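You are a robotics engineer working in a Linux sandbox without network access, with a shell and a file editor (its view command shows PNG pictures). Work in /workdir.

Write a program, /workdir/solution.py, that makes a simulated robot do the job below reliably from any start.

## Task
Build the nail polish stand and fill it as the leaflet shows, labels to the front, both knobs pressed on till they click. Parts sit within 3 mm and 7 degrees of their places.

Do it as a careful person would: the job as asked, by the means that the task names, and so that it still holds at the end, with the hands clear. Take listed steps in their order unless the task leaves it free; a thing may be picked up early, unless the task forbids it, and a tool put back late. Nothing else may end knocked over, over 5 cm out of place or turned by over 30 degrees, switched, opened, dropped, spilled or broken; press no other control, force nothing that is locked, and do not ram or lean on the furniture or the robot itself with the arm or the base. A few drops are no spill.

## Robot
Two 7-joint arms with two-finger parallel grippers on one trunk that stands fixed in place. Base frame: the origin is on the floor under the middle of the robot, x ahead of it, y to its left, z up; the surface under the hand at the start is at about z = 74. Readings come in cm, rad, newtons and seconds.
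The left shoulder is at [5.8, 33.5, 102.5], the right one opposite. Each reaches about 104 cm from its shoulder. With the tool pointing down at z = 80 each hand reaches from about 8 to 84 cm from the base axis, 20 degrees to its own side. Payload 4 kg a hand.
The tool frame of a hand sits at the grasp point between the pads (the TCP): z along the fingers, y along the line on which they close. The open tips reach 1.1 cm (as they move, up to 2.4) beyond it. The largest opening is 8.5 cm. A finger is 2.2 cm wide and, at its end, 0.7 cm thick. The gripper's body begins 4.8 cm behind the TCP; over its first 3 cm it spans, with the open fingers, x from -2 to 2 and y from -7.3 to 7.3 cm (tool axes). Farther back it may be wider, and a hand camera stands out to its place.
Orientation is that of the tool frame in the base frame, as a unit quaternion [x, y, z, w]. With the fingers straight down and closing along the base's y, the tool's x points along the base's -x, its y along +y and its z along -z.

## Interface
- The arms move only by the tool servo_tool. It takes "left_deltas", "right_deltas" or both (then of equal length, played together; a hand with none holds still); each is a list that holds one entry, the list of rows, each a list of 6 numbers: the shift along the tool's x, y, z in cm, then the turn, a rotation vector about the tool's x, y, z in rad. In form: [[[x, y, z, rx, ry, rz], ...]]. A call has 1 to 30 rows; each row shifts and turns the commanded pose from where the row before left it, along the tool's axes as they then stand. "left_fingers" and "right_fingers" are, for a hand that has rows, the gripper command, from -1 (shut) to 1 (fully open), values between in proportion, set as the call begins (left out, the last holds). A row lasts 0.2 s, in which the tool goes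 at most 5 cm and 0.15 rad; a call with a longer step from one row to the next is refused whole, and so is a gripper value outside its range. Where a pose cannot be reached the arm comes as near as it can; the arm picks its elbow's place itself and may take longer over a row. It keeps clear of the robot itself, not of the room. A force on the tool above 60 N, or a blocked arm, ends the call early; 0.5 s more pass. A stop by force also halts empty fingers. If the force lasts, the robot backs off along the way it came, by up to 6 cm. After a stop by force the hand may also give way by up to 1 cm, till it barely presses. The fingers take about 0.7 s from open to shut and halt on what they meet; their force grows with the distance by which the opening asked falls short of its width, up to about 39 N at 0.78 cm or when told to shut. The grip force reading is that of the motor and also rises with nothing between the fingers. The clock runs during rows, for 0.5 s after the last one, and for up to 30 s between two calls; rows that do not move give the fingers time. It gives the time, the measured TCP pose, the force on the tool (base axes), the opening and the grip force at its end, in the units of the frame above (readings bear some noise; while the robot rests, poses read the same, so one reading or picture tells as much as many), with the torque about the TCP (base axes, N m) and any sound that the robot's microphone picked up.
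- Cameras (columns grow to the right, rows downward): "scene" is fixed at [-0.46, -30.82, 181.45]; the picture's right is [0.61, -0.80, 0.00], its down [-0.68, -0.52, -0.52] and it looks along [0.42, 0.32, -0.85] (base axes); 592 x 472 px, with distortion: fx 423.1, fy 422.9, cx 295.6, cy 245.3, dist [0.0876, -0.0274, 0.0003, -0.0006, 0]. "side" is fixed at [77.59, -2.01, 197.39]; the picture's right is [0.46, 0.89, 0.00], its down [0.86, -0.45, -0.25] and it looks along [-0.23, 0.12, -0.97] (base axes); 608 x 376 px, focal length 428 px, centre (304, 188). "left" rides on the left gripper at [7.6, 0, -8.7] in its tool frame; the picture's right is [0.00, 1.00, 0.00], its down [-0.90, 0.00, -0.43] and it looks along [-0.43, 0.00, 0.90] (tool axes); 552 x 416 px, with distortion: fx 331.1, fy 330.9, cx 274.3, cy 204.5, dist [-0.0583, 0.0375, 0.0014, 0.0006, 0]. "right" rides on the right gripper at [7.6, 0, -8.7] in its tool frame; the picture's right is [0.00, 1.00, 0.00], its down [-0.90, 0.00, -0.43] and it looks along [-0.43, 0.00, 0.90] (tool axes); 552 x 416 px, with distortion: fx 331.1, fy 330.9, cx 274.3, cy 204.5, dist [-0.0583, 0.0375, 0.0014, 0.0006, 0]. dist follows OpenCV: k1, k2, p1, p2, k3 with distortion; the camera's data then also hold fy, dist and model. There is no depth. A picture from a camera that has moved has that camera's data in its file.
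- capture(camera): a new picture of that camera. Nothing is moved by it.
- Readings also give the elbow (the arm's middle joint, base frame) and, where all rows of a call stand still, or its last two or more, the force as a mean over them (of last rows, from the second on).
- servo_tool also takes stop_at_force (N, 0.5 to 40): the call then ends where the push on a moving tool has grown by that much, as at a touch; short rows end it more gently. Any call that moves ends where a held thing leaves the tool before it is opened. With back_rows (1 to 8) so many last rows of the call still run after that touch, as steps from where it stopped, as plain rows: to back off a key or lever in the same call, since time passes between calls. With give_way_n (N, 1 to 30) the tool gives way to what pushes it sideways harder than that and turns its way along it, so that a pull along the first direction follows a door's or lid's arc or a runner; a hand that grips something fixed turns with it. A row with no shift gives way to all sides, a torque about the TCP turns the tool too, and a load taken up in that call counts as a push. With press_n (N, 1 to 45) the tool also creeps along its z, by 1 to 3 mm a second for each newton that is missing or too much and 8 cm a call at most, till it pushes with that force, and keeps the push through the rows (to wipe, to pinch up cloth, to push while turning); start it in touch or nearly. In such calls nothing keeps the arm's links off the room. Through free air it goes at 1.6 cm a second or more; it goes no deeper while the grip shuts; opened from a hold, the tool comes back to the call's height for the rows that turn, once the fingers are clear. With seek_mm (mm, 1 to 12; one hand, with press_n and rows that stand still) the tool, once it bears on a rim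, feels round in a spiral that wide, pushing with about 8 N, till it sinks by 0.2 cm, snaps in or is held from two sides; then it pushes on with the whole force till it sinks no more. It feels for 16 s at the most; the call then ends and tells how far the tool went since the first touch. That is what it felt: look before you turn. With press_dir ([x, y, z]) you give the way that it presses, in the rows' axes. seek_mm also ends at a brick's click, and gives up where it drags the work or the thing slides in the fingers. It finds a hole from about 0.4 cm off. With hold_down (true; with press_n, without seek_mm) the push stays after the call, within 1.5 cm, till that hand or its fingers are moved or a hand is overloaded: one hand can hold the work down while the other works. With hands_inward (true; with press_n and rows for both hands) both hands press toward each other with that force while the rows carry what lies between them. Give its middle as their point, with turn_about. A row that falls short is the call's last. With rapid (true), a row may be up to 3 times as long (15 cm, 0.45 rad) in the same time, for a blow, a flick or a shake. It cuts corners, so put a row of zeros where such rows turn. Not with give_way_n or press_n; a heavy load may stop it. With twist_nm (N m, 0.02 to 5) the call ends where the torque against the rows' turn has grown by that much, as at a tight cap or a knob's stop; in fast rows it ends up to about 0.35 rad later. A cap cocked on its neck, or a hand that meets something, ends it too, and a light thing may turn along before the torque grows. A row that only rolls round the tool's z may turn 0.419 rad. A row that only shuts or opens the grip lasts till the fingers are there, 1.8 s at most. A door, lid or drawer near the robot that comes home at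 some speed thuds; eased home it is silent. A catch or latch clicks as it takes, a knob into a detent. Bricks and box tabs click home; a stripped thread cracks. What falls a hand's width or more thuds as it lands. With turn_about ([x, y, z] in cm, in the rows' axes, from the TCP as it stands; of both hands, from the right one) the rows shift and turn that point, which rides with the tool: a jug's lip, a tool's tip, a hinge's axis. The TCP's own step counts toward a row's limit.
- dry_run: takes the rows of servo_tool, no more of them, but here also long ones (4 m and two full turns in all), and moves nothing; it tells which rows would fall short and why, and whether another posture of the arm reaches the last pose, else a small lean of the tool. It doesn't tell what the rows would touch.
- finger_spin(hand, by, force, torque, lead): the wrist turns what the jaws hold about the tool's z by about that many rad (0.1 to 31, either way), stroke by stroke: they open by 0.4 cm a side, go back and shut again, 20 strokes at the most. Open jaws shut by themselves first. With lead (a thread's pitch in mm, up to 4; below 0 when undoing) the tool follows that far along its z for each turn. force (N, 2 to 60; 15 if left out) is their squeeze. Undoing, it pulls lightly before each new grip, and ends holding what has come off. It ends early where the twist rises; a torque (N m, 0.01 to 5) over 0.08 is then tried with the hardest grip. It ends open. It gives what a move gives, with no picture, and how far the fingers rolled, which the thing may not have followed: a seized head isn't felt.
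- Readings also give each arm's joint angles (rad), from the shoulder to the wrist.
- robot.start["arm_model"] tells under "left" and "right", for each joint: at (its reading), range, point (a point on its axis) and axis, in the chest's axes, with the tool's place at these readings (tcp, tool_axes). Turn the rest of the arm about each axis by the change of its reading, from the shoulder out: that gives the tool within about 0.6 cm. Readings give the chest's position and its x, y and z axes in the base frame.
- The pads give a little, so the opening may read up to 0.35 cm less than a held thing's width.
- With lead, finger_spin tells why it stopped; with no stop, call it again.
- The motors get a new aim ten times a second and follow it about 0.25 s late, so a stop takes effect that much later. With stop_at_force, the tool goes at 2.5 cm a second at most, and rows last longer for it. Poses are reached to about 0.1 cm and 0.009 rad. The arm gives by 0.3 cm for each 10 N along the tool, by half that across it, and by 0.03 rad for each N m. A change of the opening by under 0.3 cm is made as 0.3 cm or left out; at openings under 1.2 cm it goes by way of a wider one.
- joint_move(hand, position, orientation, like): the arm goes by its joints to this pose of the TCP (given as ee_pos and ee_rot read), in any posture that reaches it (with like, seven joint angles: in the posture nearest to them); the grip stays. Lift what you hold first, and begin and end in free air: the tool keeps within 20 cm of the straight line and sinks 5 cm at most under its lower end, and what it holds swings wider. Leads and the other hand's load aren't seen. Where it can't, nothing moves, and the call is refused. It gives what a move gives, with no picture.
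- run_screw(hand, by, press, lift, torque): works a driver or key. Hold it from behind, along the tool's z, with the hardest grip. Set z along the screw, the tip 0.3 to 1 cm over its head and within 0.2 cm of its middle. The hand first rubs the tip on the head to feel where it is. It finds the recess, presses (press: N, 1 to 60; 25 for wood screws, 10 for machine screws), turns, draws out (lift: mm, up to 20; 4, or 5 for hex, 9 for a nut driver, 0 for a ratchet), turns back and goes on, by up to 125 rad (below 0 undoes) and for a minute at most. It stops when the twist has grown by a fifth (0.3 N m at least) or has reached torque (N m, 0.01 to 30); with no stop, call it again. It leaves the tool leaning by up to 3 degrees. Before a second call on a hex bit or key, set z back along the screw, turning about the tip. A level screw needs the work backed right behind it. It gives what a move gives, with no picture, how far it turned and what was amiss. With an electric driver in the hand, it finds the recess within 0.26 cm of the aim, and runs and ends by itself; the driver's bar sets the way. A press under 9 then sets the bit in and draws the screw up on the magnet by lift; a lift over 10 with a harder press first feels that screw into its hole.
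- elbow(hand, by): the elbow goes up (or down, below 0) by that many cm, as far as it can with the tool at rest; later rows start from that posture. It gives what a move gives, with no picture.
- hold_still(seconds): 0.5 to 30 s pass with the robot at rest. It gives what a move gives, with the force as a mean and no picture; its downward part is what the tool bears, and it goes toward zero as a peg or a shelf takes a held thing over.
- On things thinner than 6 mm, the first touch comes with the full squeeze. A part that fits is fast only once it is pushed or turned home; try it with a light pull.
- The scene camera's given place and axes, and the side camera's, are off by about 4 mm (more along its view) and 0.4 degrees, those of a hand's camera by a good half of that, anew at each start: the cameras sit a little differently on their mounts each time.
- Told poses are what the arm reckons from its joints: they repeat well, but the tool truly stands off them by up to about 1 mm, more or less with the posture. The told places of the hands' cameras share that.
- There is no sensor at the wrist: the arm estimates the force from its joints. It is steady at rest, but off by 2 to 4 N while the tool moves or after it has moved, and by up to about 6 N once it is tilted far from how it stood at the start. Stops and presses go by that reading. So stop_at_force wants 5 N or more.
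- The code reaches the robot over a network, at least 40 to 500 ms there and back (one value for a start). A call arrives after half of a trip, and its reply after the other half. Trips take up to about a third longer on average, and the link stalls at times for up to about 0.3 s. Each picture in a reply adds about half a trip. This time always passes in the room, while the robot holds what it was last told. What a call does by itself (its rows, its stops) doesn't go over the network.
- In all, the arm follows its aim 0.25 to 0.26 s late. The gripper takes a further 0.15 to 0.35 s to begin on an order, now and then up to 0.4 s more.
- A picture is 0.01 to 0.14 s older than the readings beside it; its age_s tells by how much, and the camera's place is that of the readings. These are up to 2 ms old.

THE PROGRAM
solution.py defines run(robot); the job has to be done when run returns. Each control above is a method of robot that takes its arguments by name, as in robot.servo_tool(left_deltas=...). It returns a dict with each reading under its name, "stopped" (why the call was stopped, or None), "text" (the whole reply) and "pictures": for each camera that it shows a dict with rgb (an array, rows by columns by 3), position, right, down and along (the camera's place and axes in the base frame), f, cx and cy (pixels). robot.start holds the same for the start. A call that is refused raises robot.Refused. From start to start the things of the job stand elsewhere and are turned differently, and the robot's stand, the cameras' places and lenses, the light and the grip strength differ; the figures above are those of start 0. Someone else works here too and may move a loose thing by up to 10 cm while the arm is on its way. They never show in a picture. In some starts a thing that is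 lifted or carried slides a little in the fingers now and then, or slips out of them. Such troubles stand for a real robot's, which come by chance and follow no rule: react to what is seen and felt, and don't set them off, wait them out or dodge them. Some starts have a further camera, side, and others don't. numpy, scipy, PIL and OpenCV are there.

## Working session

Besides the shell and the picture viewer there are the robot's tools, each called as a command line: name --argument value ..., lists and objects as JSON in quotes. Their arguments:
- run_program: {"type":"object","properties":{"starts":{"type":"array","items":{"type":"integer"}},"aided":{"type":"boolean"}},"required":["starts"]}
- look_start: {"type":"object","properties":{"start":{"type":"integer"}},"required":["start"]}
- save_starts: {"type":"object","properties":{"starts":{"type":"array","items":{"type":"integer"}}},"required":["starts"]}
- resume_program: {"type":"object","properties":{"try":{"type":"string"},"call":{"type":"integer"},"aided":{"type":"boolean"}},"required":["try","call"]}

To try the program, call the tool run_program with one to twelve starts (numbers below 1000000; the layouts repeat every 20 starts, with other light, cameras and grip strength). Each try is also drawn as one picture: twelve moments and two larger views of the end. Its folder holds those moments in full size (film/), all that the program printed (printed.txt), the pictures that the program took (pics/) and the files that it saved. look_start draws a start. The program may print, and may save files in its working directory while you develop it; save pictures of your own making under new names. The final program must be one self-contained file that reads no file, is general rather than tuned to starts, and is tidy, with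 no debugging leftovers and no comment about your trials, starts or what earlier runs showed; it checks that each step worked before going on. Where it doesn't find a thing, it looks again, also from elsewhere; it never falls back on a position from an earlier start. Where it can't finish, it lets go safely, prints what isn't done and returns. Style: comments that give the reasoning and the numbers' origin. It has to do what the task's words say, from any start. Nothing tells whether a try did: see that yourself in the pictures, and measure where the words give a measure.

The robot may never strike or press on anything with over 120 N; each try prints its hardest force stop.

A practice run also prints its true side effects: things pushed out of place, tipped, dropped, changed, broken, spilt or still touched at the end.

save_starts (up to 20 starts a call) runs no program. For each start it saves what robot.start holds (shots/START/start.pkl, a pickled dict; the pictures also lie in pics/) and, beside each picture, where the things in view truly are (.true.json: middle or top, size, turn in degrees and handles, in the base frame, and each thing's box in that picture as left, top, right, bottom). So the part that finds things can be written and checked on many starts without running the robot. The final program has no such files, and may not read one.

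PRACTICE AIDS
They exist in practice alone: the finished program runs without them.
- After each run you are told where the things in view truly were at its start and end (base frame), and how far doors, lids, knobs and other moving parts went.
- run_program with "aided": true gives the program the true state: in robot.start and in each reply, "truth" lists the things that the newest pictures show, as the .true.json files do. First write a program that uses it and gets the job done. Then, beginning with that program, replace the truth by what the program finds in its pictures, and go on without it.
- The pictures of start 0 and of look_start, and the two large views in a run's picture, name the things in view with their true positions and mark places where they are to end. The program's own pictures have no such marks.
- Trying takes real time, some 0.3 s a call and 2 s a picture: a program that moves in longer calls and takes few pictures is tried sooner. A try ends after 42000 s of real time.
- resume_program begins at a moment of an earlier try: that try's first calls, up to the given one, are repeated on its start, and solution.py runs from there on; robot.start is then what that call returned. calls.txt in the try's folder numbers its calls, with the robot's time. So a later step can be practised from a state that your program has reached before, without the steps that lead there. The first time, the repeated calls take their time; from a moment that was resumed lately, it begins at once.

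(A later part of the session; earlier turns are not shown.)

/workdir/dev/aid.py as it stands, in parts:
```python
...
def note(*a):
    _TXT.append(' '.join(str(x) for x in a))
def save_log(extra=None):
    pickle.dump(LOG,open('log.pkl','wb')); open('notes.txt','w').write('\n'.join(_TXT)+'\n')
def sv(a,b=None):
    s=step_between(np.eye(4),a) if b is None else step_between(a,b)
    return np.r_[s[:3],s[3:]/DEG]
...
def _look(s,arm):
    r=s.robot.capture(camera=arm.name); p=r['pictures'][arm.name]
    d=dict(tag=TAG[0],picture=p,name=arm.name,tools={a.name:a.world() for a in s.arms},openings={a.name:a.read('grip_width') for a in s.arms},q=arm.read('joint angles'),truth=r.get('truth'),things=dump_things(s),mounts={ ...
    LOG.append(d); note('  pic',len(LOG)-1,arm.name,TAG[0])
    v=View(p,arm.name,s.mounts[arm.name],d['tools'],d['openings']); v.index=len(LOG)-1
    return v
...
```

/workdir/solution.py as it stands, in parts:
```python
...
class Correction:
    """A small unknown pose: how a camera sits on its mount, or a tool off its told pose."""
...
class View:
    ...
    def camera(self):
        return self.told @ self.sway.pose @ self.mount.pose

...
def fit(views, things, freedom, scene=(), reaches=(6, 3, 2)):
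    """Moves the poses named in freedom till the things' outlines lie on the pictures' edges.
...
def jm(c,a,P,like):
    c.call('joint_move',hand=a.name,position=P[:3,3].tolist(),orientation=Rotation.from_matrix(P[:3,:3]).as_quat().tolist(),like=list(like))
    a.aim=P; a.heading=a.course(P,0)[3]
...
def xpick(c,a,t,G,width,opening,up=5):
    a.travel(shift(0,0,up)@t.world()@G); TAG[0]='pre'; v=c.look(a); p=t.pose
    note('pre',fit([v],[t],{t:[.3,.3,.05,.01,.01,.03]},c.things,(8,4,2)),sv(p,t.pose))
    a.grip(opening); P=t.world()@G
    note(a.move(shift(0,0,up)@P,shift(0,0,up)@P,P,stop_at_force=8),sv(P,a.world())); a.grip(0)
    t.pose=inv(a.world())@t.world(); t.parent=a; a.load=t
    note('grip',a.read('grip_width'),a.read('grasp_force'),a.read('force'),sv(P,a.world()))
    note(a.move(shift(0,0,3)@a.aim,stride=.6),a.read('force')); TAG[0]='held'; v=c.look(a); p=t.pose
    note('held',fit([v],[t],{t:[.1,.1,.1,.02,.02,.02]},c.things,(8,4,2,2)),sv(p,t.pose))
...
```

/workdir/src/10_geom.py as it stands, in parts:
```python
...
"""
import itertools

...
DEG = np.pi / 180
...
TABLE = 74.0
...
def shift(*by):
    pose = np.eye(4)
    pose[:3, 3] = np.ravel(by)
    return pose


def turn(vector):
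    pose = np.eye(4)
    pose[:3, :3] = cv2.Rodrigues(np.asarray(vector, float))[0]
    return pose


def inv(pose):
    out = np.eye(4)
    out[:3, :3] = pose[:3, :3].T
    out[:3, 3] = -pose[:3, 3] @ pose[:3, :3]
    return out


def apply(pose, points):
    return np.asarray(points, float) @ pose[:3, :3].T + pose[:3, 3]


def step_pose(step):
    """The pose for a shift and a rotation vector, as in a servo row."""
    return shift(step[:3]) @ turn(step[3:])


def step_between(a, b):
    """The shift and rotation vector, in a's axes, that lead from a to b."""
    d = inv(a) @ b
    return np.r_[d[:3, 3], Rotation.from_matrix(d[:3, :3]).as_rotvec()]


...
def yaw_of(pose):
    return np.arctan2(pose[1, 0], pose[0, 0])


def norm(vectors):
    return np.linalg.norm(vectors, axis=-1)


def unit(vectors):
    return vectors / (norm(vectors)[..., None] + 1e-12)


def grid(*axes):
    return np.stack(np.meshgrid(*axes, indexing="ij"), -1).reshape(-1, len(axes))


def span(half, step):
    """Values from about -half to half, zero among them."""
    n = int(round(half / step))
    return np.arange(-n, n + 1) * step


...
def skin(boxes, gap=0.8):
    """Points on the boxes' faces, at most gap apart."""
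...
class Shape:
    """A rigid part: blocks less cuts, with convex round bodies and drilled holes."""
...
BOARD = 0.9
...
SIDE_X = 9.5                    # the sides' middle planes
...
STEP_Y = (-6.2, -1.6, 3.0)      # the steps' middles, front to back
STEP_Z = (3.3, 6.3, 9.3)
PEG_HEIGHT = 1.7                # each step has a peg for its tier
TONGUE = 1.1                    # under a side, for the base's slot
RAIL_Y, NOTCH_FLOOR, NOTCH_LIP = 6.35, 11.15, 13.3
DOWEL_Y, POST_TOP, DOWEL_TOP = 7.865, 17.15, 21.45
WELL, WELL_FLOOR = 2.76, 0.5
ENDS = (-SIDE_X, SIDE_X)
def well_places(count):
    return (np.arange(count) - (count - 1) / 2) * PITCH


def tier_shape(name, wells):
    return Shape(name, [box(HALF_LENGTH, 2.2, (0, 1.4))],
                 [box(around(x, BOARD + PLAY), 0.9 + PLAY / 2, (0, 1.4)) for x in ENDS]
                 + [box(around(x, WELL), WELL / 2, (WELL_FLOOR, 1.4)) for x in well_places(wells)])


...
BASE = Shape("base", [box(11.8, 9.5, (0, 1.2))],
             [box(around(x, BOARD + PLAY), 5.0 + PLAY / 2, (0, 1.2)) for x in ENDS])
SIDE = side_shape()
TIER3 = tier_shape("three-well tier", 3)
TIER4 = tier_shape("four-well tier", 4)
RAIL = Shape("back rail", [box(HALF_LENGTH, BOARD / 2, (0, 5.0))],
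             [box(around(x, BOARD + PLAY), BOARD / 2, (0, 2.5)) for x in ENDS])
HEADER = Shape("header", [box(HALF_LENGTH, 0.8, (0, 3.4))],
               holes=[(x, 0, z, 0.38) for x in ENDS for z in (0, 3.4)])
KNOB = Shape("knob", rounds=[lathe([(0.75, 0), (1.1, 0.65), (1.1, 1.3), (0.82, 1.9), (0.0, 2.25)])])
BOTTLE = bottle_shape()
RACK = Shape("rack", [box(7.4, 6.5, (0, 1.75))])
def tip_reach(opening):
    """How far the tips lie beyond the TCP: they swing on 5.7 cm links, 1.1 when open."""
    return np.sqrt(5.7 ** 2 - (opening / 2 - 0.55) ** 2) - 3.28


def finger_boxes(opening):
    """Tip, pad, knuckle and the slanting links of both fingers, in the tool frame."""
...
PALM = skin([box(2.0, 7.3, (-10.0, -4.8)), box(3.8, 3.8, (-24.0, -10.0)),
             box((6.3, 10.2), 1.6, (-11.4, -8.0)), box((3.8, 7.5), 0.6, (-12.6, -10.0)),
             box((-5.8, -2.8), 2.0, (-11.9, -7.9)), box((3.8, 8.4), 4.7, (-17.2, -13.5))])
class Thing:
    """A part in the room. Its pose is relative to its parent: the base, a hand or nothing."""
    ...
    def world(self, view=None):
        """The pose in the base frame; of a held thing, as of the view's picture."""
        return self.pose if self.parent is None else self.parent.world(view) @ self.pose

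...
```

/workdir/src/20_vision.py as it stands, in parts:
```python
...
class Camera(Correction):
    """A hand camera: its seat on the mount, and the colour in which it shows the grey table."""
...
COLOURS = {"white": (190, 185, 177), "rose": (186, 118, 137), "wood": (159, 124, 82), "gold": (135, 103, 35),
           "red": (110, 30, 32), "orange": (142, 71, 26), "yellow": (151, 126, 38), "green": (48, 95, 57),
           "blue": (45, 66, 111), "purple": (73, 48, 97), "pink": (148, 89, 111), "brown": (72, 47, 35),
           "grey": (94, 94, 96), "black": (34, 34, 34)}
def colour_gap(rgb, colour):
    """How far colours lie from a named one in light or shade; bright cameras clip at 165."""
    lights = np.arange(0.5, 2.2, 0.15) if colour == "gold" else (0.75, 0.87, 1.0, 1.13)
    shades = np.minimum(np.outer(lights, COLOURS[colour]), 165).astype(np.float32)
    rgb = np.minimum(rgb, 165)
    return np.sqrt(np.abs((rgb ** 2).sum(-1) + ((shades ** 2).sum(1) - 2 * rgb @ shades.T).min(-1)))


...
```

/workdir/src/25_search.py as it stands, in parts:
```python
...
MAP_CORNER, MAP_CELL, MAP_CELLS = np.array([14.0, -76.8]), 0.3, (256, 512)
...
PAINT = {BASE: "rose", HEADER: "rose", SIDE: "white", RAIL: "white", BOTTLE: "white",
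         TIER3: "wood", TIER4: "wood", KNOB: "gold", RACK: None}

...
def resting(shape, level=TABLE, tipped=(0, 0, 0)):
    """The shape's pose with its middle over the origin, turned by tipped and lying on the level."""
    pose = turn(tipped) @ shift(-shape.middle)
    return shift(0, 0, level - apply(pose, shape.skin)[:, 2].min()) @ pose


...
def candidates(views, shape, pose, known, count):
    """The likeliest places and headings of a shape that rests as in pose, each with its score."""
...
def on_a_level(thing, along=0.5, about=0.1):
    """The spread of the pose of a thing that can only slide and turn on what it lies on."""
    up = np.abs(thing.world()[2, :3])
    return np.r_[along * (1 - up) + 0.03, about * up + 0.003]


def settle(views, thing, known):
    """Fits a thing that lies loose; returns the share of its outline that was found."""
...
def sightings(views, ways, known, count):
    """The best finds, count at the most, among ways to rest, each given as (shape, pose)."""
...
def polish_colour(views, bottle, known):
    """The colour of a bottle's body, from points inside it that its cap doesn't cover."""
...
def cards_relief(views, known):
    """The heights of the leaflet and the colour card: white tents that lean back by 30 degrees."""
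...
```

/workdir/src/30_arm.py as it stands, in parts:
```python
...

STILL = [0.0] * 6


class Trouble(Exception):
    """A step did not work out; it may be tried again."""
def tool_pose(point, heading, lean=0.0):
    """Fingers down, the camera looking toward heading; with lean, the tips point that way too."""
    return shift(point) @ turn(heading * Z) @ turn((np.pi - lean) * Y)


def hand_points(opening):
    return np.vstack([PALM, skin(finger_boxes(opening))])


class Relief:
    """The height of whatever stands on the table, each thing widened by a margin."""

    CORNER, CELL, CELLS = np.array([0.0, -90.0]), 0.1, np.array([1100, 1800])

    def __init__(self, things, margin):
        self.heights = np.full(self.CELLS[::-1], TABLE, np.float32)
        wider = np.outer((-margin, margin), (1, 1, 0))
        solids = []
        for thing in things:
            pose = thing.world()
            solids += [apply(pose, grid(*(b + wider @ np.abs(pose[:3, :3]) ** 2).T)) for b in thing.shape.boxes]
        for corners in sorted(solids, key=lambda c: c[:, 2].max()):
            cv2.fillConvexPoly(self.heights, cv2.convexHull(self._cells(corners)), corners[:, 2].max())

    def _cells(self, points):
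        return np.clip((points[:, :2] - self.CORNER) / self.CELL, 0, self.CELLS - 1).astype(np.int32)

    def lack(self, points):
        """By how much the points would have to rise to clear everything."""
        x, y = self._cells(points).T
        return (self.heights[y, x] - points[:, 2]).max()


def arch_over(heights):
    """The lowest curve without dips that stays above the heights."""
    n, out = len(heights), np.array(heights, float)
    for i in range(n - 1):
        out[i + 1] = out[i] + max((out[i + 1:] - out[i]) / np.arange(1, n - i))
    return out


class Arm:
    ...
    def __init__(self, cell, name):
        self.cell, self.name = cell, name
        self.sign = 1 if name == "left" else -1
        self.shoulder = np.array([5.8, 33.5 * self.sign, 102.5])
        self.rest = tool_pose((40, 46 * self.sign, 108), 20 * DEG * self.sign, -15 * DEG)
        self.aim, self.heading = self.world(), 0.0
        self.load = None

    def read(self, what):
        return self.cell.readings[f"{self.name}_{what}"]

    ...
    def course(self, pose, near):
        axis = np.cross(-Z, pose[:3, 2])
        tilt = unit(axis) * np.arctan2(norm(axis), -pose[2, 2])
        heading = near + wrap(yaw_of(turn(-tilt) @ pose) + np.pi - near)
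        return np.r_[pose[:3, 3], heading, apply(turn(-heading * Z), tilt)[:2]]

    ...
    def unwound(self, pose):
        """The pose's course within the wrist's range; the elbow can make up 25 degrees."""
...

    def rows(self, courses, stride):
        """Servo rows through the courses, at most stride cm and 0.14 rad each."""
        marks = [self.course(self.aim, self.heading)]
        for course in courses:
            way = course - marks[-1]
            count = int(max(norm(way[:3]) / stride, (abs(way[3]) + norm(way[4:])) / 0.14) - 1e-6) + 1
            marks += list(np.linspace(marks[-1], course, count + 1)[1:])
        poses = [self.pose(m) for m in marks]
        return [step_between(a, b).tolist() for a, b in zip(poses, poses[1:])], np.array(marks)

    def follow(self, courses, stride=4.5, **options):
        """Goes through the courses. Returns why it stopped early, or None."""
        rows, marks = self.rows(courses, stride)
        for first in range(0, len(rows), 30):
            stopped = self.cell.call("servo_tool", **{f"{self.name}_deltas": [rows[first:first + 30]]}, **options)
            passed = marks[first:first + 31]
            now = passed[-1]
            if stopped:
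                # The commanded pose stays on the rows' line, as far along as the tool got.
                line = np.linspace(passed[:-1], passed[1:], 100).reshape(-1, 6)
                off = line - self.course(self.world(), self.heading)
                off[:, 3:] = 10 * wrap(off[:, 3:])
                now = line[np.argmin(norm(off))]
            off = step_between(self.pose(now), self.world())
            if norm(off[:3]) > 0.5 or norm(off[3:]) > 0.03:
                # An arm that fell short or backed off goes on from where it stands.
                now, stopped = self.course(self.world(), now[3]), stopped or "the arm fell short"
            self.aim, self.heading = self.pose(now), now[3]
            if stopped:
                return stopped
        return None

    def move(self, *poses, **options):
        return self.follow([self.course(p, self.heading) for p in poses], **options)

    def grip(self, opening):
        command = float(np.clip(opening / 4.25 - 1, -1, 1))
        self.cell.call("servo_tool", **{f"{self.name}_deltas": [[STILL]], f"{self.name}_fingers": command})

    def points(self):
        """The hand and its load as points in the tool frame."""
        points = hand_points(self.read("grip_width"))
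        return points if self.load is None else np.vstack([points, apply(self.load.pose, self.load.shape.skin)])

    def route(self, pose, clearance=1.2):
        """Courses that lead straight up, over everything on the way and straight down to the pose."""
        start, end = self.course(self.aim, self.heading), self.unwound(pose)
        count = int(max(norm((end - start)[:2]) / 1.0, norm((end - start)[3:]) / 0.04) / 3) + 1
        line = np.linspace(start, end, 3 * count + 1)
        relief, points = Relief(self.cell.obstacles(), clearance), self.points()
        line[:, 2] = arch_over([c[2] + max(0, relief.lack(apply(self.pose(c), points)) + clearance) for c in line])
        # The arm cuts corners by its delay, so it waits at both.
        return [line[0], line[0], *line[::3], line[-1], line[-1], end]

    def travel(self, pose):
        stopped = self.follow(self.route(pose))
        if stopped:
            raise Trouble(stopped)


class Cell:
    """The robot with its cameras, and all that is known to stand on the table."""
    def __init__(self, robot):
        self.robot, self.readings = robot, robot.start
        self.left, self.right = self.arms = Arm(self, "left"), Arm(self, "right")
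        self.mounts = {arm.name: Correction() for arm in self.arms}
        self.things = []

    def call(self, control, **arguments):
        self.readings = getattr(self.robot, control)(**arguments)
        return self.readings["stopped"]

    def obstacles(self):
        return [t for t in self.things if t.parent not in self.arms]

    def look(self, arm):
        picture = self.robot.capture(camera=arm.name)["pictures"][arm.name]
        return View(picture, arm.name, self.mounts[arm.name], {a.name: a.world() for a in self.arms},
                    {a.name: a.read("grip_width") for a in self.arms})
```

View /workdir/tmp/a.png

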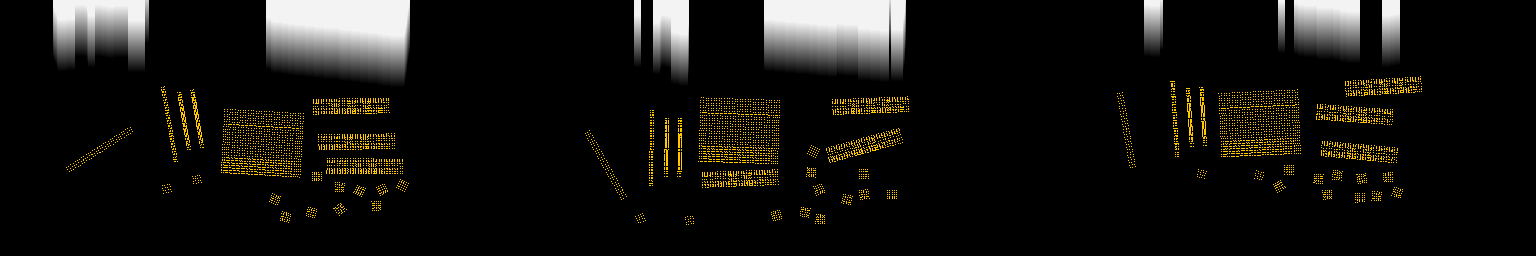

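```bash
cd /workdir && python3 - <<'E'
s=open('src/30_arm.py').read()
a=s.index("class Relief"); b=s.index("def arch_over")
s=s[:a]+'''class Relief:
    """The height of whatever stands on the table, widened by a margin, in cells of 1 mm."""

    def __init__(self, cards, things, margin):
        cards = ndimage.maximum_filter(cards.astype(np.float32), 2 * int(margin / MAP_CELL) + 3)
        self.heights = cv2.resize(cards, None, fx=3, fy=3, interpolation=cv2.INTER_NEAREST)
        solids = []
        for thing in things:
            pose = thing.world()
            wider = np.outer((-margin, margin), 1 - pose[2, :3] ** 2)
            solids += [apply(pose, grid(*(b + wider).T)) for b in thing.shape.boxes]
        for corners in sorted(solids, key=lambda c: c[:, 2].max()):
            cv2.fillConvexPoly(self.heights, cv2.convexHull(self._cells(corners)[:, ::-1]), corners[:, 2].max())

    def _cells(self, points):
        cells = (points[:, :2] - MAP_CORNER) * 3 / MAP_CELL + 1.5
        return np.clip(cells, 0, np.array(self.heights.shape) - 1).astype(np.int32)

    def lack(self, points):
        """By how much the points would have to rise to clear everything."""
        return (self.heights[tuple(self._cells(points).T)] - points[:, 2]).max()


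'''+s[b:]
s=s.replace("self.rest = tool_pose((40, 46 * self.sign, 108), 20 * DEG * self.sign, -15 * DEG)","self.rest = tool_pose((32, 54 * self.sign, 108), 40 * DEG * self.sign, -15 * DEG)")
s=s.replace('''    def rows(self, courses''','''    def strain(self, pose):
        """Below 1 where the arm reaches the pose; the lengths are those of the arm's model."""
        wrist = apply(pose, -30.95 * Z) - self.shoulder
        upper, lower, far = 42.08, 31.45, norm(wrist)
        if not 26 < far < 72.5 or pose[1, 3] * self.sign < -32:     # the other hand rests beyond that
            return 2.0
        along = (upper ** 2 - lower ** 2 + far ** 2) / (2 * far)
        elbow = wrist * along / far + unit(Z - wrist * wrist[2] / far ** 2) * np.sqrt(upper ** 2 - along ** 2)
        bend = np.arccos(np.clip(unit(wrist - elbow) @ pose[:3, 2], -1, 1))
        return max(far / 72.0, bend / 1.97)

    def rows(self, courses''')
s=s.replace("relief, points = Relief(self.cell.obstacles(), clearance), self.points()","relief, points = self.cell.relief(clearance), self.points()")
s=s.replace("{arm.name: Correction() for arm in self.arms}\n        self.things = []","{arm.name: Camera() for arm in self.arms}\n        self.things = []\n        self.cards = np.full(MAP_CELLS, TABLE)")
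s=s.replace('''    def obstacles(self):
        return [t for t in self.things if t.parent not in self.arms]
''','''    def relief(self, margin, without=None):
        return Relief(self.cards, [t for t in self.things if t.parent not in self.arms and t is not without], margin)
''')
s=s.replace('''    def travel(self, pose):
        stopped = self.follow(self.route(pose))
''','''    def rise(self, by, **options):
        return self.move(shift(by * Z) @ self.aim, **options)

    def travel(self, pose):
        stopped = self.follow(self.route(pose))
''')
s=s.replace("def hand_points(opening):\n    return np.vstack([PALM, skin(finger_boxes(opening))])","@functools.cache\ndef hand_points(opening):\n    return np.vstack([PALM, skin(finger_boxes(opening))])")
s=s.replace('STILL = [0.0] * 6','STILL = [0.0] * 6\nWIDE = 8.5')
open('src/30_arm.py','w').write(s)
s=open('src/10_geom.py').read().replace("import itertools","import functools\nimport itertools")
open('src/10_geom.py','w').write(s)
E
cat > src/40_task.py <<'E'
# ---------------------------------------------------------------- the leaflet

# Seen from the front, from left to right; the bottom row first.
ROWS = (("red", "orange", "yellow"), ("green", "blue", "purple", "pink"), ("brown", "grey", "black"))


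class Seat:
    """A part's place in the stand; depth is how far above it the part first meets its joint."""

    def __init__(self, shape, x, y, z, depth, colour=None):
        self.shape, self.depth, self.colour = shape, depth, colour
        self.pose = shift(x, y, z + BASE.high[2] - TONGUE)
        self.thing = None

    def __str__(self):
        return str(Thing(self.shape, self.pose, self.colour))


def leaflet():
    """The seats in the leaflet's order."""
    seats = [Seat(SIDE, x, 0, 0, TONGUE) for x in ENDS[::-1]]
    seats += [Seat(s, 0, y, z, PEG_HEIGHT) for s, y, z in zip((TIER3, TIER4, TIER3), STEP_Y, STEP_Z)]
    seats.append(Seat(RAIL, 0, RAIL_Y, NOTCH_FLOOR - 2.5, NOTCH_LIP - NOTCH_FLOOR + 2.5))
    for row, y, z in reversed(list(zip(ROWS, STEP_Y, STEP_Z))):
        seats += [Seat(BOTTLE, x, y, z + WELL_FLOOR, TIER3.high[2] - WELL_FLOOR, colour)
                  for x, colour in zip(well_places(len(row)), row)]
    seats.append(Seat(HEADER, 0, DOWEL_Y, POST_TOP, DOWEL_TOP - POST_TOP))
    top = POST_TOP + HEADER.high[2]
    return seats + [Seat(KNOB, x, DOWEL_Y, top, DOWEL_TOP - top) for x in ENDS[::-1]]


# ---------------------------------------------------------------- grasps

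class Grasp:
    """The tool's pose in a part's frame; the fingers' lowest corner is level with the point."""

    def __init__(self, width, point, heading, lean, cost=0.0):
        self.width, self.cost = width, cost + abs(lean) / 30
        lean *= DEG
        pad = np.add(point, Z * (1.1 * abs(np.sin(lean)) + 0.6 * np.cos(lean)))
        self.pose = tool_pose(pad, heading * DEG, lean) @ shift(0, 0, 0.6 - tip_reach(width))


def grasps(shape):
    """The ways to hold a part that is the right way up; leaning the hand adds to the reach."""
    product = itertools.product
    if shape is SIDE:       # by the top step, over its centre of mass, the camera over the steps
        return [Grasp(BOARD, (0, y, 7.3), 90, lean) for y, lean in product((1.4, 2.4), (0, 12, 24))]
    if shape is BOTTLE:     # by the cap, the camera facing the label
        return [Grasp(1.5, (0, 0, 4.4), 90 + a, lean, abs(a) / 30)
                for a, lean in product((0, 20, -20), (0, 10, 20, 30, -10))]
    if shape is KNOB:
        return [Grasp(2.2, (0, 0, 0.25), a, lean) for a, lean in product(range(0, 360, 30), (0, 15))]
    # Long parts are held a little off their middle, so that the camera sees one of their joints.
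    width, z = 2 * shape.high[1], max(0.2, shape.high[2] - 2.2)
    return [Grasp(width, (-way * x, 0, z), 90 - 90 * way, lean, abs(x - 1.5) / 5)
            for way, x, lean in product((1, -1), (1.5, 0, 3, -1.5, -3), (0, 15, -15, 25, -25))]


def same_looks(shape):
    """The turns about the upright that leave a part looking the same."""
    return [turn(a * DEG * Z) for a in range(0, 360, {SIDE: 360, BOTTLE: 360, KNOB: 90}.get(shape, 180))]


def joints(shape):
    """Points of a part that have to meet their counterparts."""
    half = {SIDE: (0, 5.0), BOTTLE: (1.3, 1.3), KNOB: (0, 0)}.get(shape, (SIDE_X, 0))
    return np.outer((1, -1), (*half, 0))


def label_contrast(views, bottle, known):
    """How much paler than the polish the bottle's front is where the label should be."""
    points = apply(bottle.world(), grid(span(0.7, 0.175), [-1.3], 1.9 + span(0.6, 0.2)))
    plain, total, weight = 0.85 * min(COLOURS[bottle.colour]), 0.0, 0.1
    for view in views:
        eye = apply(inv(bottle.world()), view.camera()[:3, 3]) + 1.3 * Y
        colours = view.colours(points, [t for t in known if t is not bottle])
        if eye[1] < -0.2 * norm(eye) and len(colours) > len(points) / 2:
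            # A picture counts by the label's size in it.
            size = -eye[1] * (20 / norm(eye)) ** 3 / 5
            total, weight = total + size * (np.percentile(colours.min(1), 75) - plain), weight + size
    return total / weight


# ---------------------------------------------------------------- the job

HOVER = 7.0         # above a grasp, the camera sees the whole part between the open fingers
TOUCH = 8.0         # N; the force reading wanders by up to 4 N in free air
FOUND = 0.6         # share of a thing's outline that has to lie on edges
POSTURE = [-1.05, 0.4, -0.6, 1.37, 0.18, 1.7, 2.9]      # at rest: elbow up and a little out


class Job(Cell):
    def __init__(self, robot):
        super().__init__(robot)
        self.seats = leaflet()
        self.base = None
        self.overview = []

    def stand(self):
        return [self.base] + [s.thing for s in self.seats if s.thing]

    # ------------------------------------------------------------ finding things

    def unfold(self):
        """Brings both arms from wherever they start into a known posture, clear of the table."""
        for arm in self.arms:
            arm.rise(max(0.0, arm.rest[2, 3] - arm.aim[2, 3]))
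            self.call("joint_move", hand=arm.name, position=arm.rest[:3, 3].tolist(), like=POSTURE,
                      orientation=Rotation.from_matrix(arm.rest[:3, :3]).as_quat().tolist())
            arm.aim, arm.heading = arm.rest, arm.course(arm.rest, 0.0)[3]

    def make_way(self, arm):
        for other in self.arms:
            if other is not arm and norm(other.aim[:3, 3] - other.rest[:3, 3]) > 1:
                other.travel(other.rest)

    def survey(self):
        """Pictures of the whole table. Opposite headings also show how the cameras sit."""
        views = []
        stations = [(48, 46, 20, -8), (48, 27, 0, -8), (48, 8, 0, -8), (46, 14, 90, -10),
                    (38, 8, 180, -10), (38, 27, 180, -10), (38, 46, 180, -10)]
        for arm in self.arms:
            self.make_way(arm)
            for x, y, heading, lean in stations:
                arm.travel(tool_pose((x, y * arm.sign, 107), heading * DEG * arm.sign, lean * DEG))
                views.append(self.look(arm))
        return views

    def take_stock(self):
        """Finds the base and all parts that are not yet in it."""
        views = self.overview = self.survey()
        self.things = []

        def find(shapes, count, level=TABLE):
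            found = sightings(views, [(s, resting(s, level)) for s in shapes], self.things, count)
            self.things += found
            return found

        # Broad parts can be found with the cameras as told, and then show how these really sit.
        broad = [Thing(s, pose) for s, n in ((BASE, 1), (PLANK, 3))
                 for _, pose in candidates(views, s, resting(s), [], n)]
        self.calibrate(views, broad, (10, 6, 3))
        self.base, = find([BASE], 1)
        find([HEADER], 1)
        find([TIER3, TIER4], 3)
        racked = find([SIDE], 2, TABLE + 0.7) + find([RAIL], 1, TABLE + 0.5)
        middle = np.mean([t.pose[:3, 3] for t in racked], axis=0)
        self.calibrate(views, self.things, (4, 2, 2))
        self.things.append(Thing(RACK, shift(*middle[:2], TABLE) @ turn(yaw_of(racked[0].pose) * Z)))
        bottles = find([BOTTLE], 10)
        find([KNOB], 2)
        names = [c for row in ROWS for c in row]
        colours = np.array([polish_colour(views, b, self.things) for b in bottles])
        for name, i in zip(*linear_sum_assignment([colour_gap(colours, n) for n in names])):
            bottles[i].colour = names[name]
        self.cards = cards_relief(views, self.things)
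        # The base fits either way round: its front is taken to face the robot, or else the left.
        if self.base.pose[:3, 1] @ (X - 0.6 * Y) < 0:
            self.base.pose = self.base.pose @ turn(np.pi * Z)

    def calibrate(self, views, things, reaches):
        freedom = {t: on_a_level(t) for t in things}
        freedom.update({v.mount: [0.3] * 3 + [0.006] * 3 for v in views})
        freedom.update({v.sway: [0.03] * 3 + [0.0005] * 3 for v in views})
        shares = fit(views, things, freedom, things, reaches)
        note('calibrate', np.array(shares), *[sv(m.pose) for m in self.mounts.values()])

    # ------------------------------------------------------------ picking up

    def hover_over(self, seat):
        """Where a part waits for a look: above its seat, and clear in front of steps and posts."""
        return self.base.world() @ shift(0, -1.6, seat.depth + 2.0) @ seat.pose

    def plan(self, things, seat):
        """The best arm, thing, grasp, opening and turn that suit both ends of the way."""
        here, options = self.relief(0.2), []
        for arm, thing, grasp, spin in itertools.product(self.arms, things, grasps(seat.shape), same_looks(seat.shape)):
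            start, end = thing.world() @ grasp.pose, self.hover_over(seat) @ spin @ grasp.pose
            strain = max(arm.strain(shift(HOVER * Z) @ start), arm.strain(shift(3 * Z) @ end))
            turning = abs(arm.unwound(start)[3] - arm.unwound(end)[3])
            if strain < 1:
                cost = grasp.cost + 10 * max(0, strain - 0.92) + turning / 10 + norm((start - end)[:3, 3]) / 100
                options.append((cost, arm, thing, grasp, spin))
        for _, arm, thing, grasp, spin in sorted(options, key=lambda o: o[0]):
            end = self.base.world() @ seat.pose @ spin @ grasp.pose
            if here.lack(apply(end, hand_points(grasp.width + 1.0))) < 0:
                for opening in grasp.width + np.array([1.8, 1.2, 0.7]):
                    if here.lack(apply(thing.world() @ grasp.pose, hand_points(opening))) < 0:
                        return arm, thing, grasp, opening, spin
        raise Trouble(f"no grasp of the {seat} is free and in reach")

    def fetch(self, seat):
        """Picks up a part for the seat. Returns the arm that holds it."""
        things = [t for t in self.things if t.parent is None and (t.shape, t.colour) == (seat.shape, seat.colour)]
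        views = list(self.overview)
        for _ in range(6):
            if seat.shape is BOTTLE:
                faces = [Thing(BOTTLE, things[0].pose @ turn(a * DEG * Z), seat.colour) for a in (0, 90, 180, 270)]
                others = [t for t in self.things if t is not things[0]]
                note('faces', np.array([label_contrast(views, f, others) for f in faces]))
                things[0].pose = max(faces, key=lambda f: label_contrast(views, f, others)).pose
            arm, thing, grasp, opening, spin = self.plan(things, seat)
            self.make_way(arm)
            arm.travel(shift(HOVER * Z) @ thing.world() @ grasp.pose)
            views.append(self.look(arm))
            before = thing.pose
            share = settle(views[-1:], thing, self.things)
            note('pre', arm.name, round(share, 2), sv(before, thing.pose), 'grasp', grasp.pose[:3, 3], grasp.pose[:3, 2], opening)
            if share < FOUND:
                raise Trouble(f"the {seat} is not where it was")
            if seat.shape is BOTTLE: note('label', label_contrast(views[-1:], thing, self.things))
            if seat.shape is not BOTTLE or label_contrast(views[-1:], thing, self.things) > 15:
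                break
        self.pick(arm, thing, grasp, opening)
        thing.pose = thing.pose @ inv(spin)
        return arm

    def pick(self, arm, thing, grasp, opening):
        pose = thing.world() @ grasp.pose
        arm.grip(opening)
        arm.move(shift(HOVER * Z) @ pose)
        if arm.move(pose, stride=0.5, stop_at_force=TOUCH):
            arm.rise(HOVER)
            raise Trouble(f"the fingers met something beside the {thing}")
        arm.grip(0)
        note('grip', arm.read('grip_width'), arm.read('grasp_force'), sv(pose, arm.world()))
        if abs(arm.read("grip_width") - grasp.width) > 0.4:
            arm.grip(opening)
            arm.rise(HOVER)
            raise Trouble(f"the fingers missed the {thing}")
        thing.pose, thing.parent, arm.load = inv(arm.world()) @ thing.world(), arm, thing
        arm.rise(2.0, stride=0.5)

    # ------------------------------------------------------------ putting in

    def measure(self, arm):
        """Finds the stand and the hand's load anew, both in the same picture."""
        view, load = self.look(arm), arm.load
        frame = [t for t in self.stand() if t.shape not in (BOTTLE, KNOB)]
        b, p = self.base.pose, load.pose
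        freedom = {self.base: [0.3, 0.3, 0.04, 0.001, 0.001, 0.03]}
        freedom.update({t: [0.02] * 3 + [0.002] * 3 for t in frame[1:]})
        shares = fit([view], frame, freedom, self.things, (6, 3, 2))
        share, = fit([view], [load], {load: [0.1] * 3 + [0.03] * 3}, self.things, (10, 5, 3, 2))
        note('measure', np.round(shares, 2), sv(b, self.base.pose), 'load', round(share, 2), sv(p, load.pose))

    def miss(self, thing, seat):
        """How far each joint of the thing is from its place, in the stand's axes."""
        points = joints(thing.shape)
        return apply(inv(self.base.world() @ seat.pose) @ thing.world(), points) - points

    def align(self, arm, seat):
        """Brings the load over its joint. The arm stops anywhere within a millimetre, so it
        steps aside and comes back until the readings say that it has stopped well."""
        goal = self.base.world() @ shift((seat.depth + 0.4) * Z) @ seat.pose @ inv(arm.load.pose)
        front = -self.base.world()[:3, 1]
        arm.move(shift(1.0 * front) @ goal, goal, stride=1.0)
        for attempt in range(16):
            miss = np.abs(self.miss(arm.load, seat)[:, :2]).max()
            note('  align', round(miss, 3), sv(goal, arm.world()))
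            if miss < 0.03 + 0.002 * attempt:
                return
            aim = arm.aim @ step_pose(step_between(arm.world(), goal) / (attempt + 2))
            arm.move(shift(0.4 * front + 0.3 * Z) @ aim @ turn(np.sin((attempt + 1) * np.arange(2, 5)) * DEG), aim, stride=1.0)

    def insert(self, arm, seat):
        thing = arm.load
        arm.travel(self.hover_over(seat) @ inv(thing.pose))
        for attempt in range(6):
            self.measure(arm)
            self.align(arm, seat)
            high = self.miss(thing, seat)[:, 2].mean()
            stopped = arm.rise(-high, stride=0.2, stop_at_force=TOUCH)
            note('lowered', (stopped or '')[:25], self.miss(thing, seat).ravel(), arm.read('force'), arm.read('moment'))
            self.measure(arm)
            note('SEEN', self.miss(thing, seat).ravel())
            if seat.shape is KNOB:
                self.call("servo_tool", **{f"{arm.name}_deltas": [[STILL] * 12]}, press_n=45)
                note([l for l in self.readings['text'].split('\n') if not l.startswith(('chest', 'right_' if arm is self.left else 'left_'))])
                arm.aim = arm.world()
                self.measure(arm)
                note('PRESSED', self.miss(thing, seat).ravel())
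            if self.miss(thing, seat)[:, 2].max() < 0.3:
                break
            arm.rise(high - self.miss(thing, seat)[:, 2].min() + 0.5, stride=0.5)
        else:
            raise Trouble(f"the {seat} does not go in")
        thing.pose, thing.parent, arm.load, seat.thing = seat.pose, self.base, None, thing
        arm.grip(arm.read("grip_width") + 1.0)
        arm.rise(HOVER, stride=1.5)
        arm.grip(WIDE)
        view = self.look(arm)
        fit([view], [t for t in self.stand() if t is not thing and t.shape not in (BOTTLE, KNOB)], {self.base: [0.3, 0.3, 0.04, 0.001, 0.001, 0.03]}, self.things)
        share, = fit([view], [thing], {thing: [0.05] * 3 + [0.01] * 3}, self.things)
        note('PLACED', seat, round(share, 2), sv(seat.pose, thing.pose), self.readings['clock'])

    def work(self):
        self.unfold()
        self.take_stock()
        for seat in self.seats:
            note('==', seat)
            self.insert(self.fetch(seat), seat)
        self.make_way(None)


def run(robot):
    Job(robot).work()
E
python3 - <<'E'
s=open('/workdir/src/10_geom.py').read()
s=s.replace('RAIL = Shape("back rail"','PLANK = tier_shape("tier", 0)       # what both kinds have in common\nRAIL = Shape("back rail"')
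open('/workdir/src/10_geom.py','w').write(s)
s=open('/workdir/src/25_search.py').read()
s=s.replace('TIER4: "wood",','TIER4: "wood", PLANK: "wood",')
open('/workdir/src/25_search.py','w').write(s)
s=open('/workdir/dev/aid.py').read()
s=s.replace("d=dict(tag=TAG[0],","d=dict(tag=sys._getframe(1).f_code.co_name,").replace("arm.name,TAG[0])","arm.name,d['tag'])")
s+='''_run=run
def run(robot):
    try: _run(robot)
    except Exception:
        import traceback; note(traceback.format_exc()); print(traceback.format_exc()[-300:])
    finally: save_log()
_call=Cell.call
def _c(s,control,**k):
    r=_call(s,control,**k); snd={a:b for a,b in s.readings.items() if 'sound' in a or 'heard' in a}
    if r or snd: note('  !',s.readings['clock'],sys._getframe(1).f_code.co_name,r,snd or '')
    return r
Cell.call=_c
'''
open('/workdir/dev/aid.py','w').write(s)
E
cat src/*.py dev/aid.py > solution.py; python3 -c "
exec(open('solution.py').read())"
```

```text
(no output)
```

run_program --starts '[0]' --aided true

```text
start 0: the program ran to its end; ended at 410 s after 256 calls; force stops 0; side effects: ps brown is still touched; picture: runs/011_start0/film.png
truly, at the start (base frame, cm): stand base middle [53.7, 6.0, 74.6], turned -87.0 degrees; stepped side middle [55.8, 23.0, 85.4], turned -86.0 degrees; stepped side middle [55.5, 27.0, 85.4], turned -86.0 degrees; back rail middle [55.0, 31.5, 77.0], turned 4.0 degrees; header sign middle [51.6, 46.1, 75.7], turned -170.0 degrees; three-well tier middle [45.1, -23.8, 74.7], turned -95.0 degrees; sealed polish middle [33.0, -35.2, 77.8], turned -105.0 degrees; sealed polish middle [37.2, -24.6, 77.8], turned -78.0 degrees; sealed polish middle [32.4, -14.3, 77.8], turned 90.0 degrees; four-well tier middle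 [64.8, -31.1, 74.7], turned 93.0 degrees; sealed polish middle [37.1, -11.6, 77.8], turned -92.0 degrees; sealed polish middle [34.8, 0.2, 77.8], turned 121.0 degrees; sealed polish middle [37.5, -32.5, 77.8], turned -85.0 degrees; sealed polish middle [31.9, -29.1, 77.8], turned -95.0 degrees; three-well tier middle [56.4, -22.5, 74.7], turned 86.0 degrees; sealed polish middle [39.8, -2.8, 77.8], turned -89.0 degrees
truly, at the end (base frame, cm): stand base middle [53.9, 6.1, 74.6], turned -88.0 degrees; stepped side middle [54.5, -3.4, 84.8], turned -88.0 degrees; stepped side middle [53.8, 15.6, 84.8], turned -88.0 degrees; back rail middle [60.4, 6.3, 85.2], turned 92.0 degrees; header sign middle [51.6, 46.1, 75.7], turned -170.0 degrees; three-well tier middle [57.0, 6.2, 84.1], turned -88.0 degrees; sealed polish middle [33.0, -35.2, 77.8], turned -105.0 degrees; sealed polish middle [37.2, -24.6, 77.8], turned -78.0 degrees; sealed polish middle [32.4, -14.3, 77.8], turned 90.0 degrees; four-well tier middle [52.4, 6.0, 81.1], turned 92.0 degrees; sealed polish middle [37.1, -11.6, 77.8], turned -92.0 degrees; sealed polish middle [34.8, 0.2, 77.8], turned 121.0 degrees; sealed polish middle [37.5, -32.5, 77.8], turned -85.0 degrees; sealed polish middle [31.9, -29.1, 77.8], turned -95.0 degrees; three-well tier middle [47.8, 5.9, 78.1], turned 92.0 degrees; sealed polish middle [56.1, 10.8, 89.9], turned 4.0 degrees
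robot).work()
    ~~~~~~~~~~~~~~~^^
  File "solution.py", line 1163, in work
    self.insert(self.fetch(seat), seat)
    ~~~~~~~~~~~^^^^^^^^^^^^^^^^^^^^^^^^
  File "solution.py", line 1148, in insert
    raise Trouble(f"the {seat} does not go in")
<run_path>.Trouble: the brown bottle does not go in
```

```bash
cd /workdir; grep -v "^  pic" $(ls -d runs/* | tail -1)/notes.txt | cut -c1-250 | head -90
```

```text
calibrate [0.983 0.979 0.996 0.978] [ 0.189 -0.027  0.056 -0.019  0.022  0.199] [0.048 0.121 0.082 0.227 0.008 0.255]
calibrate [0.995 0.987 0.990 0.997 0.987 0.854 0.837 0.870] [ 0.181 -0.082  0.053 -0.089  0.035  0.204] [0.043 0.079 0.091 0.173 0.009 0.256]
== side
pre left 0.98 [-0.045  0.002 -0.008  0.199  0.032 -0.016] grasp [-0.000  1.400  9.719] [ 0.000  0.000 -1.000] 2.7
grip 0.86 38.6 [-0.117 -0.041 -0.026  0.067  0.015  0.126]
measure [0.990] [-0.016  0.009 -0.002 -0.004  0.022  0.017] load 0.97 [ 0.021 -0.062 -0.155 -0.657 -0.018 -0.136]
  align 0.068 [-0.069  0.040  0.049 -0.084  0.007  0.008]
  align 0.122 [-0.104 -0.102 -0.060 -0.081 -0.108  0.007]
  align 0.096 [-0.078 -0.001 -0.001 -0.081 -0.108  0.007]
  align 0.031 [-0.028  0.002 -0.021 -0.088  0.236  0.122]
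  ! 114.2 follow stopped in row 6 (left hand): the force on the tool changed by as much as was asked; the commanded pose now lies on the row's line, as far along as the tool got 
lowered stopped in row 6 (left ha [-0.011  0.118  1.146 -0.013  0.118  1.189] [0.4, -0.2, 0.1] [-0.12, 0.05, -0.15]
measure [0.980] [ 0.019  0.008  0.000  0.004 -0.022 -0.056] load 0.96 [ 0.040 -0.237 -0.102 -1.028 -0.056 -0.089]
SEEN [ 0.015 -0.119  0.952  0.006 -0.116  1.175]
measure [0.990] [-0.012 -0.013 -0.003 -0.001 -0.004  0.014] load 0.98 [-0.013 -0.096 -0.112 -0.958  0.074  0.006]
  align 0.072 [-0.035  0.002  0.080 -0.078 -0.184  0.048]
  align 0.081 [-0.096  0.040 -0.097  0.375  0.056  0.037]
  align 0.031 [-0.021  0.013 -0.030  0.034 -0.066  0.045]
lowered  [0.036 0.058 0.170 0.028 0.059 0.118] [-1.2, 0.3, 5.7] [-0.11, 0.08, 0.06]
measure [0.980] [ 0.026 -0.019 -0.000 -0.001  0.006 -0.066] load 0.96 [ 0.021 -0.088 -0.098 -0.659 -0.082 -0.020]
SEEN [0.027 0.001 0.015 0.027 0.001 0.078]
PLACED side 0.97 [ 0.028  0.057  0.021  0.321 -0.049 -0.004] 125.8
== side
pre left 0.99 [-0.055 -0.012  0.011  0.148  0.085  0.064] grasp [-0.000  1.400  9.719] [ 0.000  0.000 -1.000] 2.7
grip 0.86 39.0 [-0.098  0.042 -0.009  0.141 -0.139  0.215]
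measure [0.990 0.900] [-0.007  0.012 -0.008  0.001  0.005 -0.035] load 0.97 [-0.007 -0.038 -0.122 -0.330 -0.247 -0.260]
  align 0.099 [-0.073  0.055  0.040  0.181 -0.144  0.205]
  align 0.046 [-0.060 -0.024  0.040 -0.055  0.080 -0.137]
  align 0.057 [-0.042  0.007 -0.050 -0.283  0.075 -0.021]
  align 0.024 [ 0.018  0.009 -0.011  0.180 -0.144 -0.024]
lowered  [ 0.004  0.055 -0.021  0.008  0.055 -0.046] [-0.5, -0.5, 2.6] [0.05, 0.11, -0.12]
measure [0.980 0.000] [-0.012 -0.021 -0.000 -0.000  0.000 -0.175] load 0.97 [ 0.015 -0.033  0.018 -0.062 -0.052 -0.099]
SEEN [ 0.025  0.014 -0.008  0.042  0.014 -0.022]
PLACED side 0.99 [ 0.013 -0.001 -0.003  0.373 -0.121  0.106] 152.5
== three-well tier
pre right 0.98 [-0.087 -0.014  0.023  0.186  0.410 -0.029] grasp [-1.500  0.000  2.376] [ 0.000  0.000 -1.000] 6.2
grip 4.43 38.6 [ 0.180 -0.139 -0.003 -0.137 -0.009  0.204]
measure [0.910 0.940 0.000] [ 0.001 -0.024 -0.046 -0.025  0.008  0.133] load 0.95 [-0.030  0.142 -0.090 -0.212  0.032  0.261]
  align 0.169 [ 0.122 -0.154  0.142 -0.108 -0.091  0.106]
  align 0.222 [ 0.073 -0.196 -0.018  0.131  0.156  0.105]
  align 0.157 [ 0.031 -0.148  0.002 -0.270 -0.094  0.106]
  align 0.164 [ 0.021 -0.138  0.042  0.131  0.156  0.105]
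  align 0.116 [ 0.018 -0.058  0.042  0.131  0.156  0.267]
  align 0.124 [ 0.010 -0.098  0.032  0.128  0.318  0.105]
  align 0.157 [ 0.069 -0.096  0.022  0.214  0.077  0.267]
  align 0.045 [-0.034  0.000  0.012  0.057 -0.251  0.106]
  align 0.019 [-0.004 -0.009 -0.028  0.051  0.073 -0.057]
lowered  [ 0.031  0.014  0.050  0.031  0.049 -0.028] [0.3, 1.3, 1.7] [-0.25, 0.19, -0.14]
measure [0.970 0.980 0.000] [-0.042  0.091 -0.014  0.014  0.015 -0.078] load 0.99 [ 0.001  0.009  0.015  0.097 -0.127 -0.059]
SEEN [ 0.082 -0.063  0.104  0.083 -0.034 -0.021]
PLACED three-well tier 0.98 [ 0.087 -0.029  0.052  0.176 -0.299  0.061] 196.6
== four-well tier
pre right 0.97 [-0.031  0.006 -0.003  0.183 -0.263 -0.009] grasp [ 1.500 -0.000  2.376] [-0.000  0.000 -1.000] 6.2
grip 4.43 38.2 [-0.143  0.105 -0.044 -0.015 -0.066  0.465]
measure [0.980 0.000 0.920 0.980] [ 0.038  0.012 -0.013 -0.013 -0.031  0.023] load 0.95 [ 0.022  0.106 -0.010 -0.020 -0.170 -0.455]
  align 0.161 [-0.076  0.142  0.085  0.202 -0.152  0.196]
  align 0.169 [-0.026  0.154  0.006  0.037  0.006  0.116]
  align 0.18 [-0.096  0.161  0.025 -0.046  0.086  0.116]
  align 0.157 [-0.015  0.135  0.056 -0.128  0.165  0.116]
  align 0.127 [ 0.006  0.116 -0.054  0.116  0.089  0.116]
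  align 0.097 [-0.003  0.075 -0.064 -0.122 -0.159  0.116]
  align 0.043 [-0.011  0.025 -0.034 -0.042 -0.076  0.116]
  align 0.163 [-0.096  0.141  0.055 -0.122 -0.159  0.116]
  align 0.127 [ 0.006  0.106 -0.054 -0.125  0.003  0.116]
  align 0.112 [-0.033  0.094 -0.044 -0.208  0.082 -0.046]
  align 0.112 [-0.024  0.104 -0.014  0.202 -0.152  0.116]
  align 0.056 [ 0.009  0.046 -0.034 -0.042 -0.076 -0.046]
  align 0.109 [ 0.006  0.096  0.006 -0.118 -0.321 -0.046]
  align 0.088 [-0.031  0.024 -0.014 -0.046  0.085  0.440]
  align 0.073 [ 0.028  0.067 -0.024  0.044 -0.318 -0.046]
  align 0.042 [ 0.031 -0.013 -0.034  0.113  0.251 -0.128]
lowered  [ 0.036  0.041 -0.007  0.036  0.025  0.048] [0.9, 0.6, 1.7] [-0.08, 0.24, -0.06]
measure [0.980 0.000 0.950 0.940] [-0.014  0.061 -0.025 -0.009  0.029 -0.133] load 0.93 [-0.026  0.003 -0.010  0.314  0.062  0.009]
SEEN [ 0.024  0.006  0.002  0.024 -0.057  0.069]
PLACED four-well tier 0.98 [ 0.024 -0.030  0.008  0.089 -0.103  0.110] 242.8
== three-well tier
pre left 1.0 [-0.052 -0.004  0.021  0.001  0.111 -0.005] grasp [0.408 0.000 2.587] [-0.259  0.000 -0.966] 6.2
grip 4.43 38.9 [-0.008 -0.087 -0.033  0.098  0.158  0.305]
measure [0.970 0.900 0.000 0.970 0.860] [-0.005  0.039  0.044 -0.003 -0.010 -0.040] load 0.93 [ 0.004  0.069 -0.015 -0.217  0.030 -0.318]
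  align 0.083 [ 0.025 -0.065 -0.063  0.087 -0.293  0.109]
  align 0.073 [ 0.035 -0.075 -0.060 -0.151  0.114 -0.007]
  align 0.059 [ 0.008 -0.044  0.036 -0.083  0.186  0.085]
  align 0.061 [ 0.026 -0.043  0.082  0.078  0.189  0.106]
  align 0.08 [ 0.048  0.035 -0.088  0.292  0.201 -0.276]
  align 0.027 [-0.035  0.003 -0.007  0.099  0.188 -0.054]
lowered  [-0.007  0.009  0.083 -0.007  0.029  0.073] [-1.4, 0.5, 4.4] [-0.4, 0.14, -0.12]
measure [0.970 0.950 0.000 0.990 0.930] [ 0.029  0.057  0.007  0.008 -0.018 -0.084] load 0.98 [ 0.031  0.055  0.004  0.507 -0.057 -0.000]
SEEN [-0.007  0.023  0.087 -0.007  0.015  0.063]
PLACED three-well tier 0.98 [ 0.008 -0.000  0.027  0.326 -0.082  0.002] 283.8
== back rail
```

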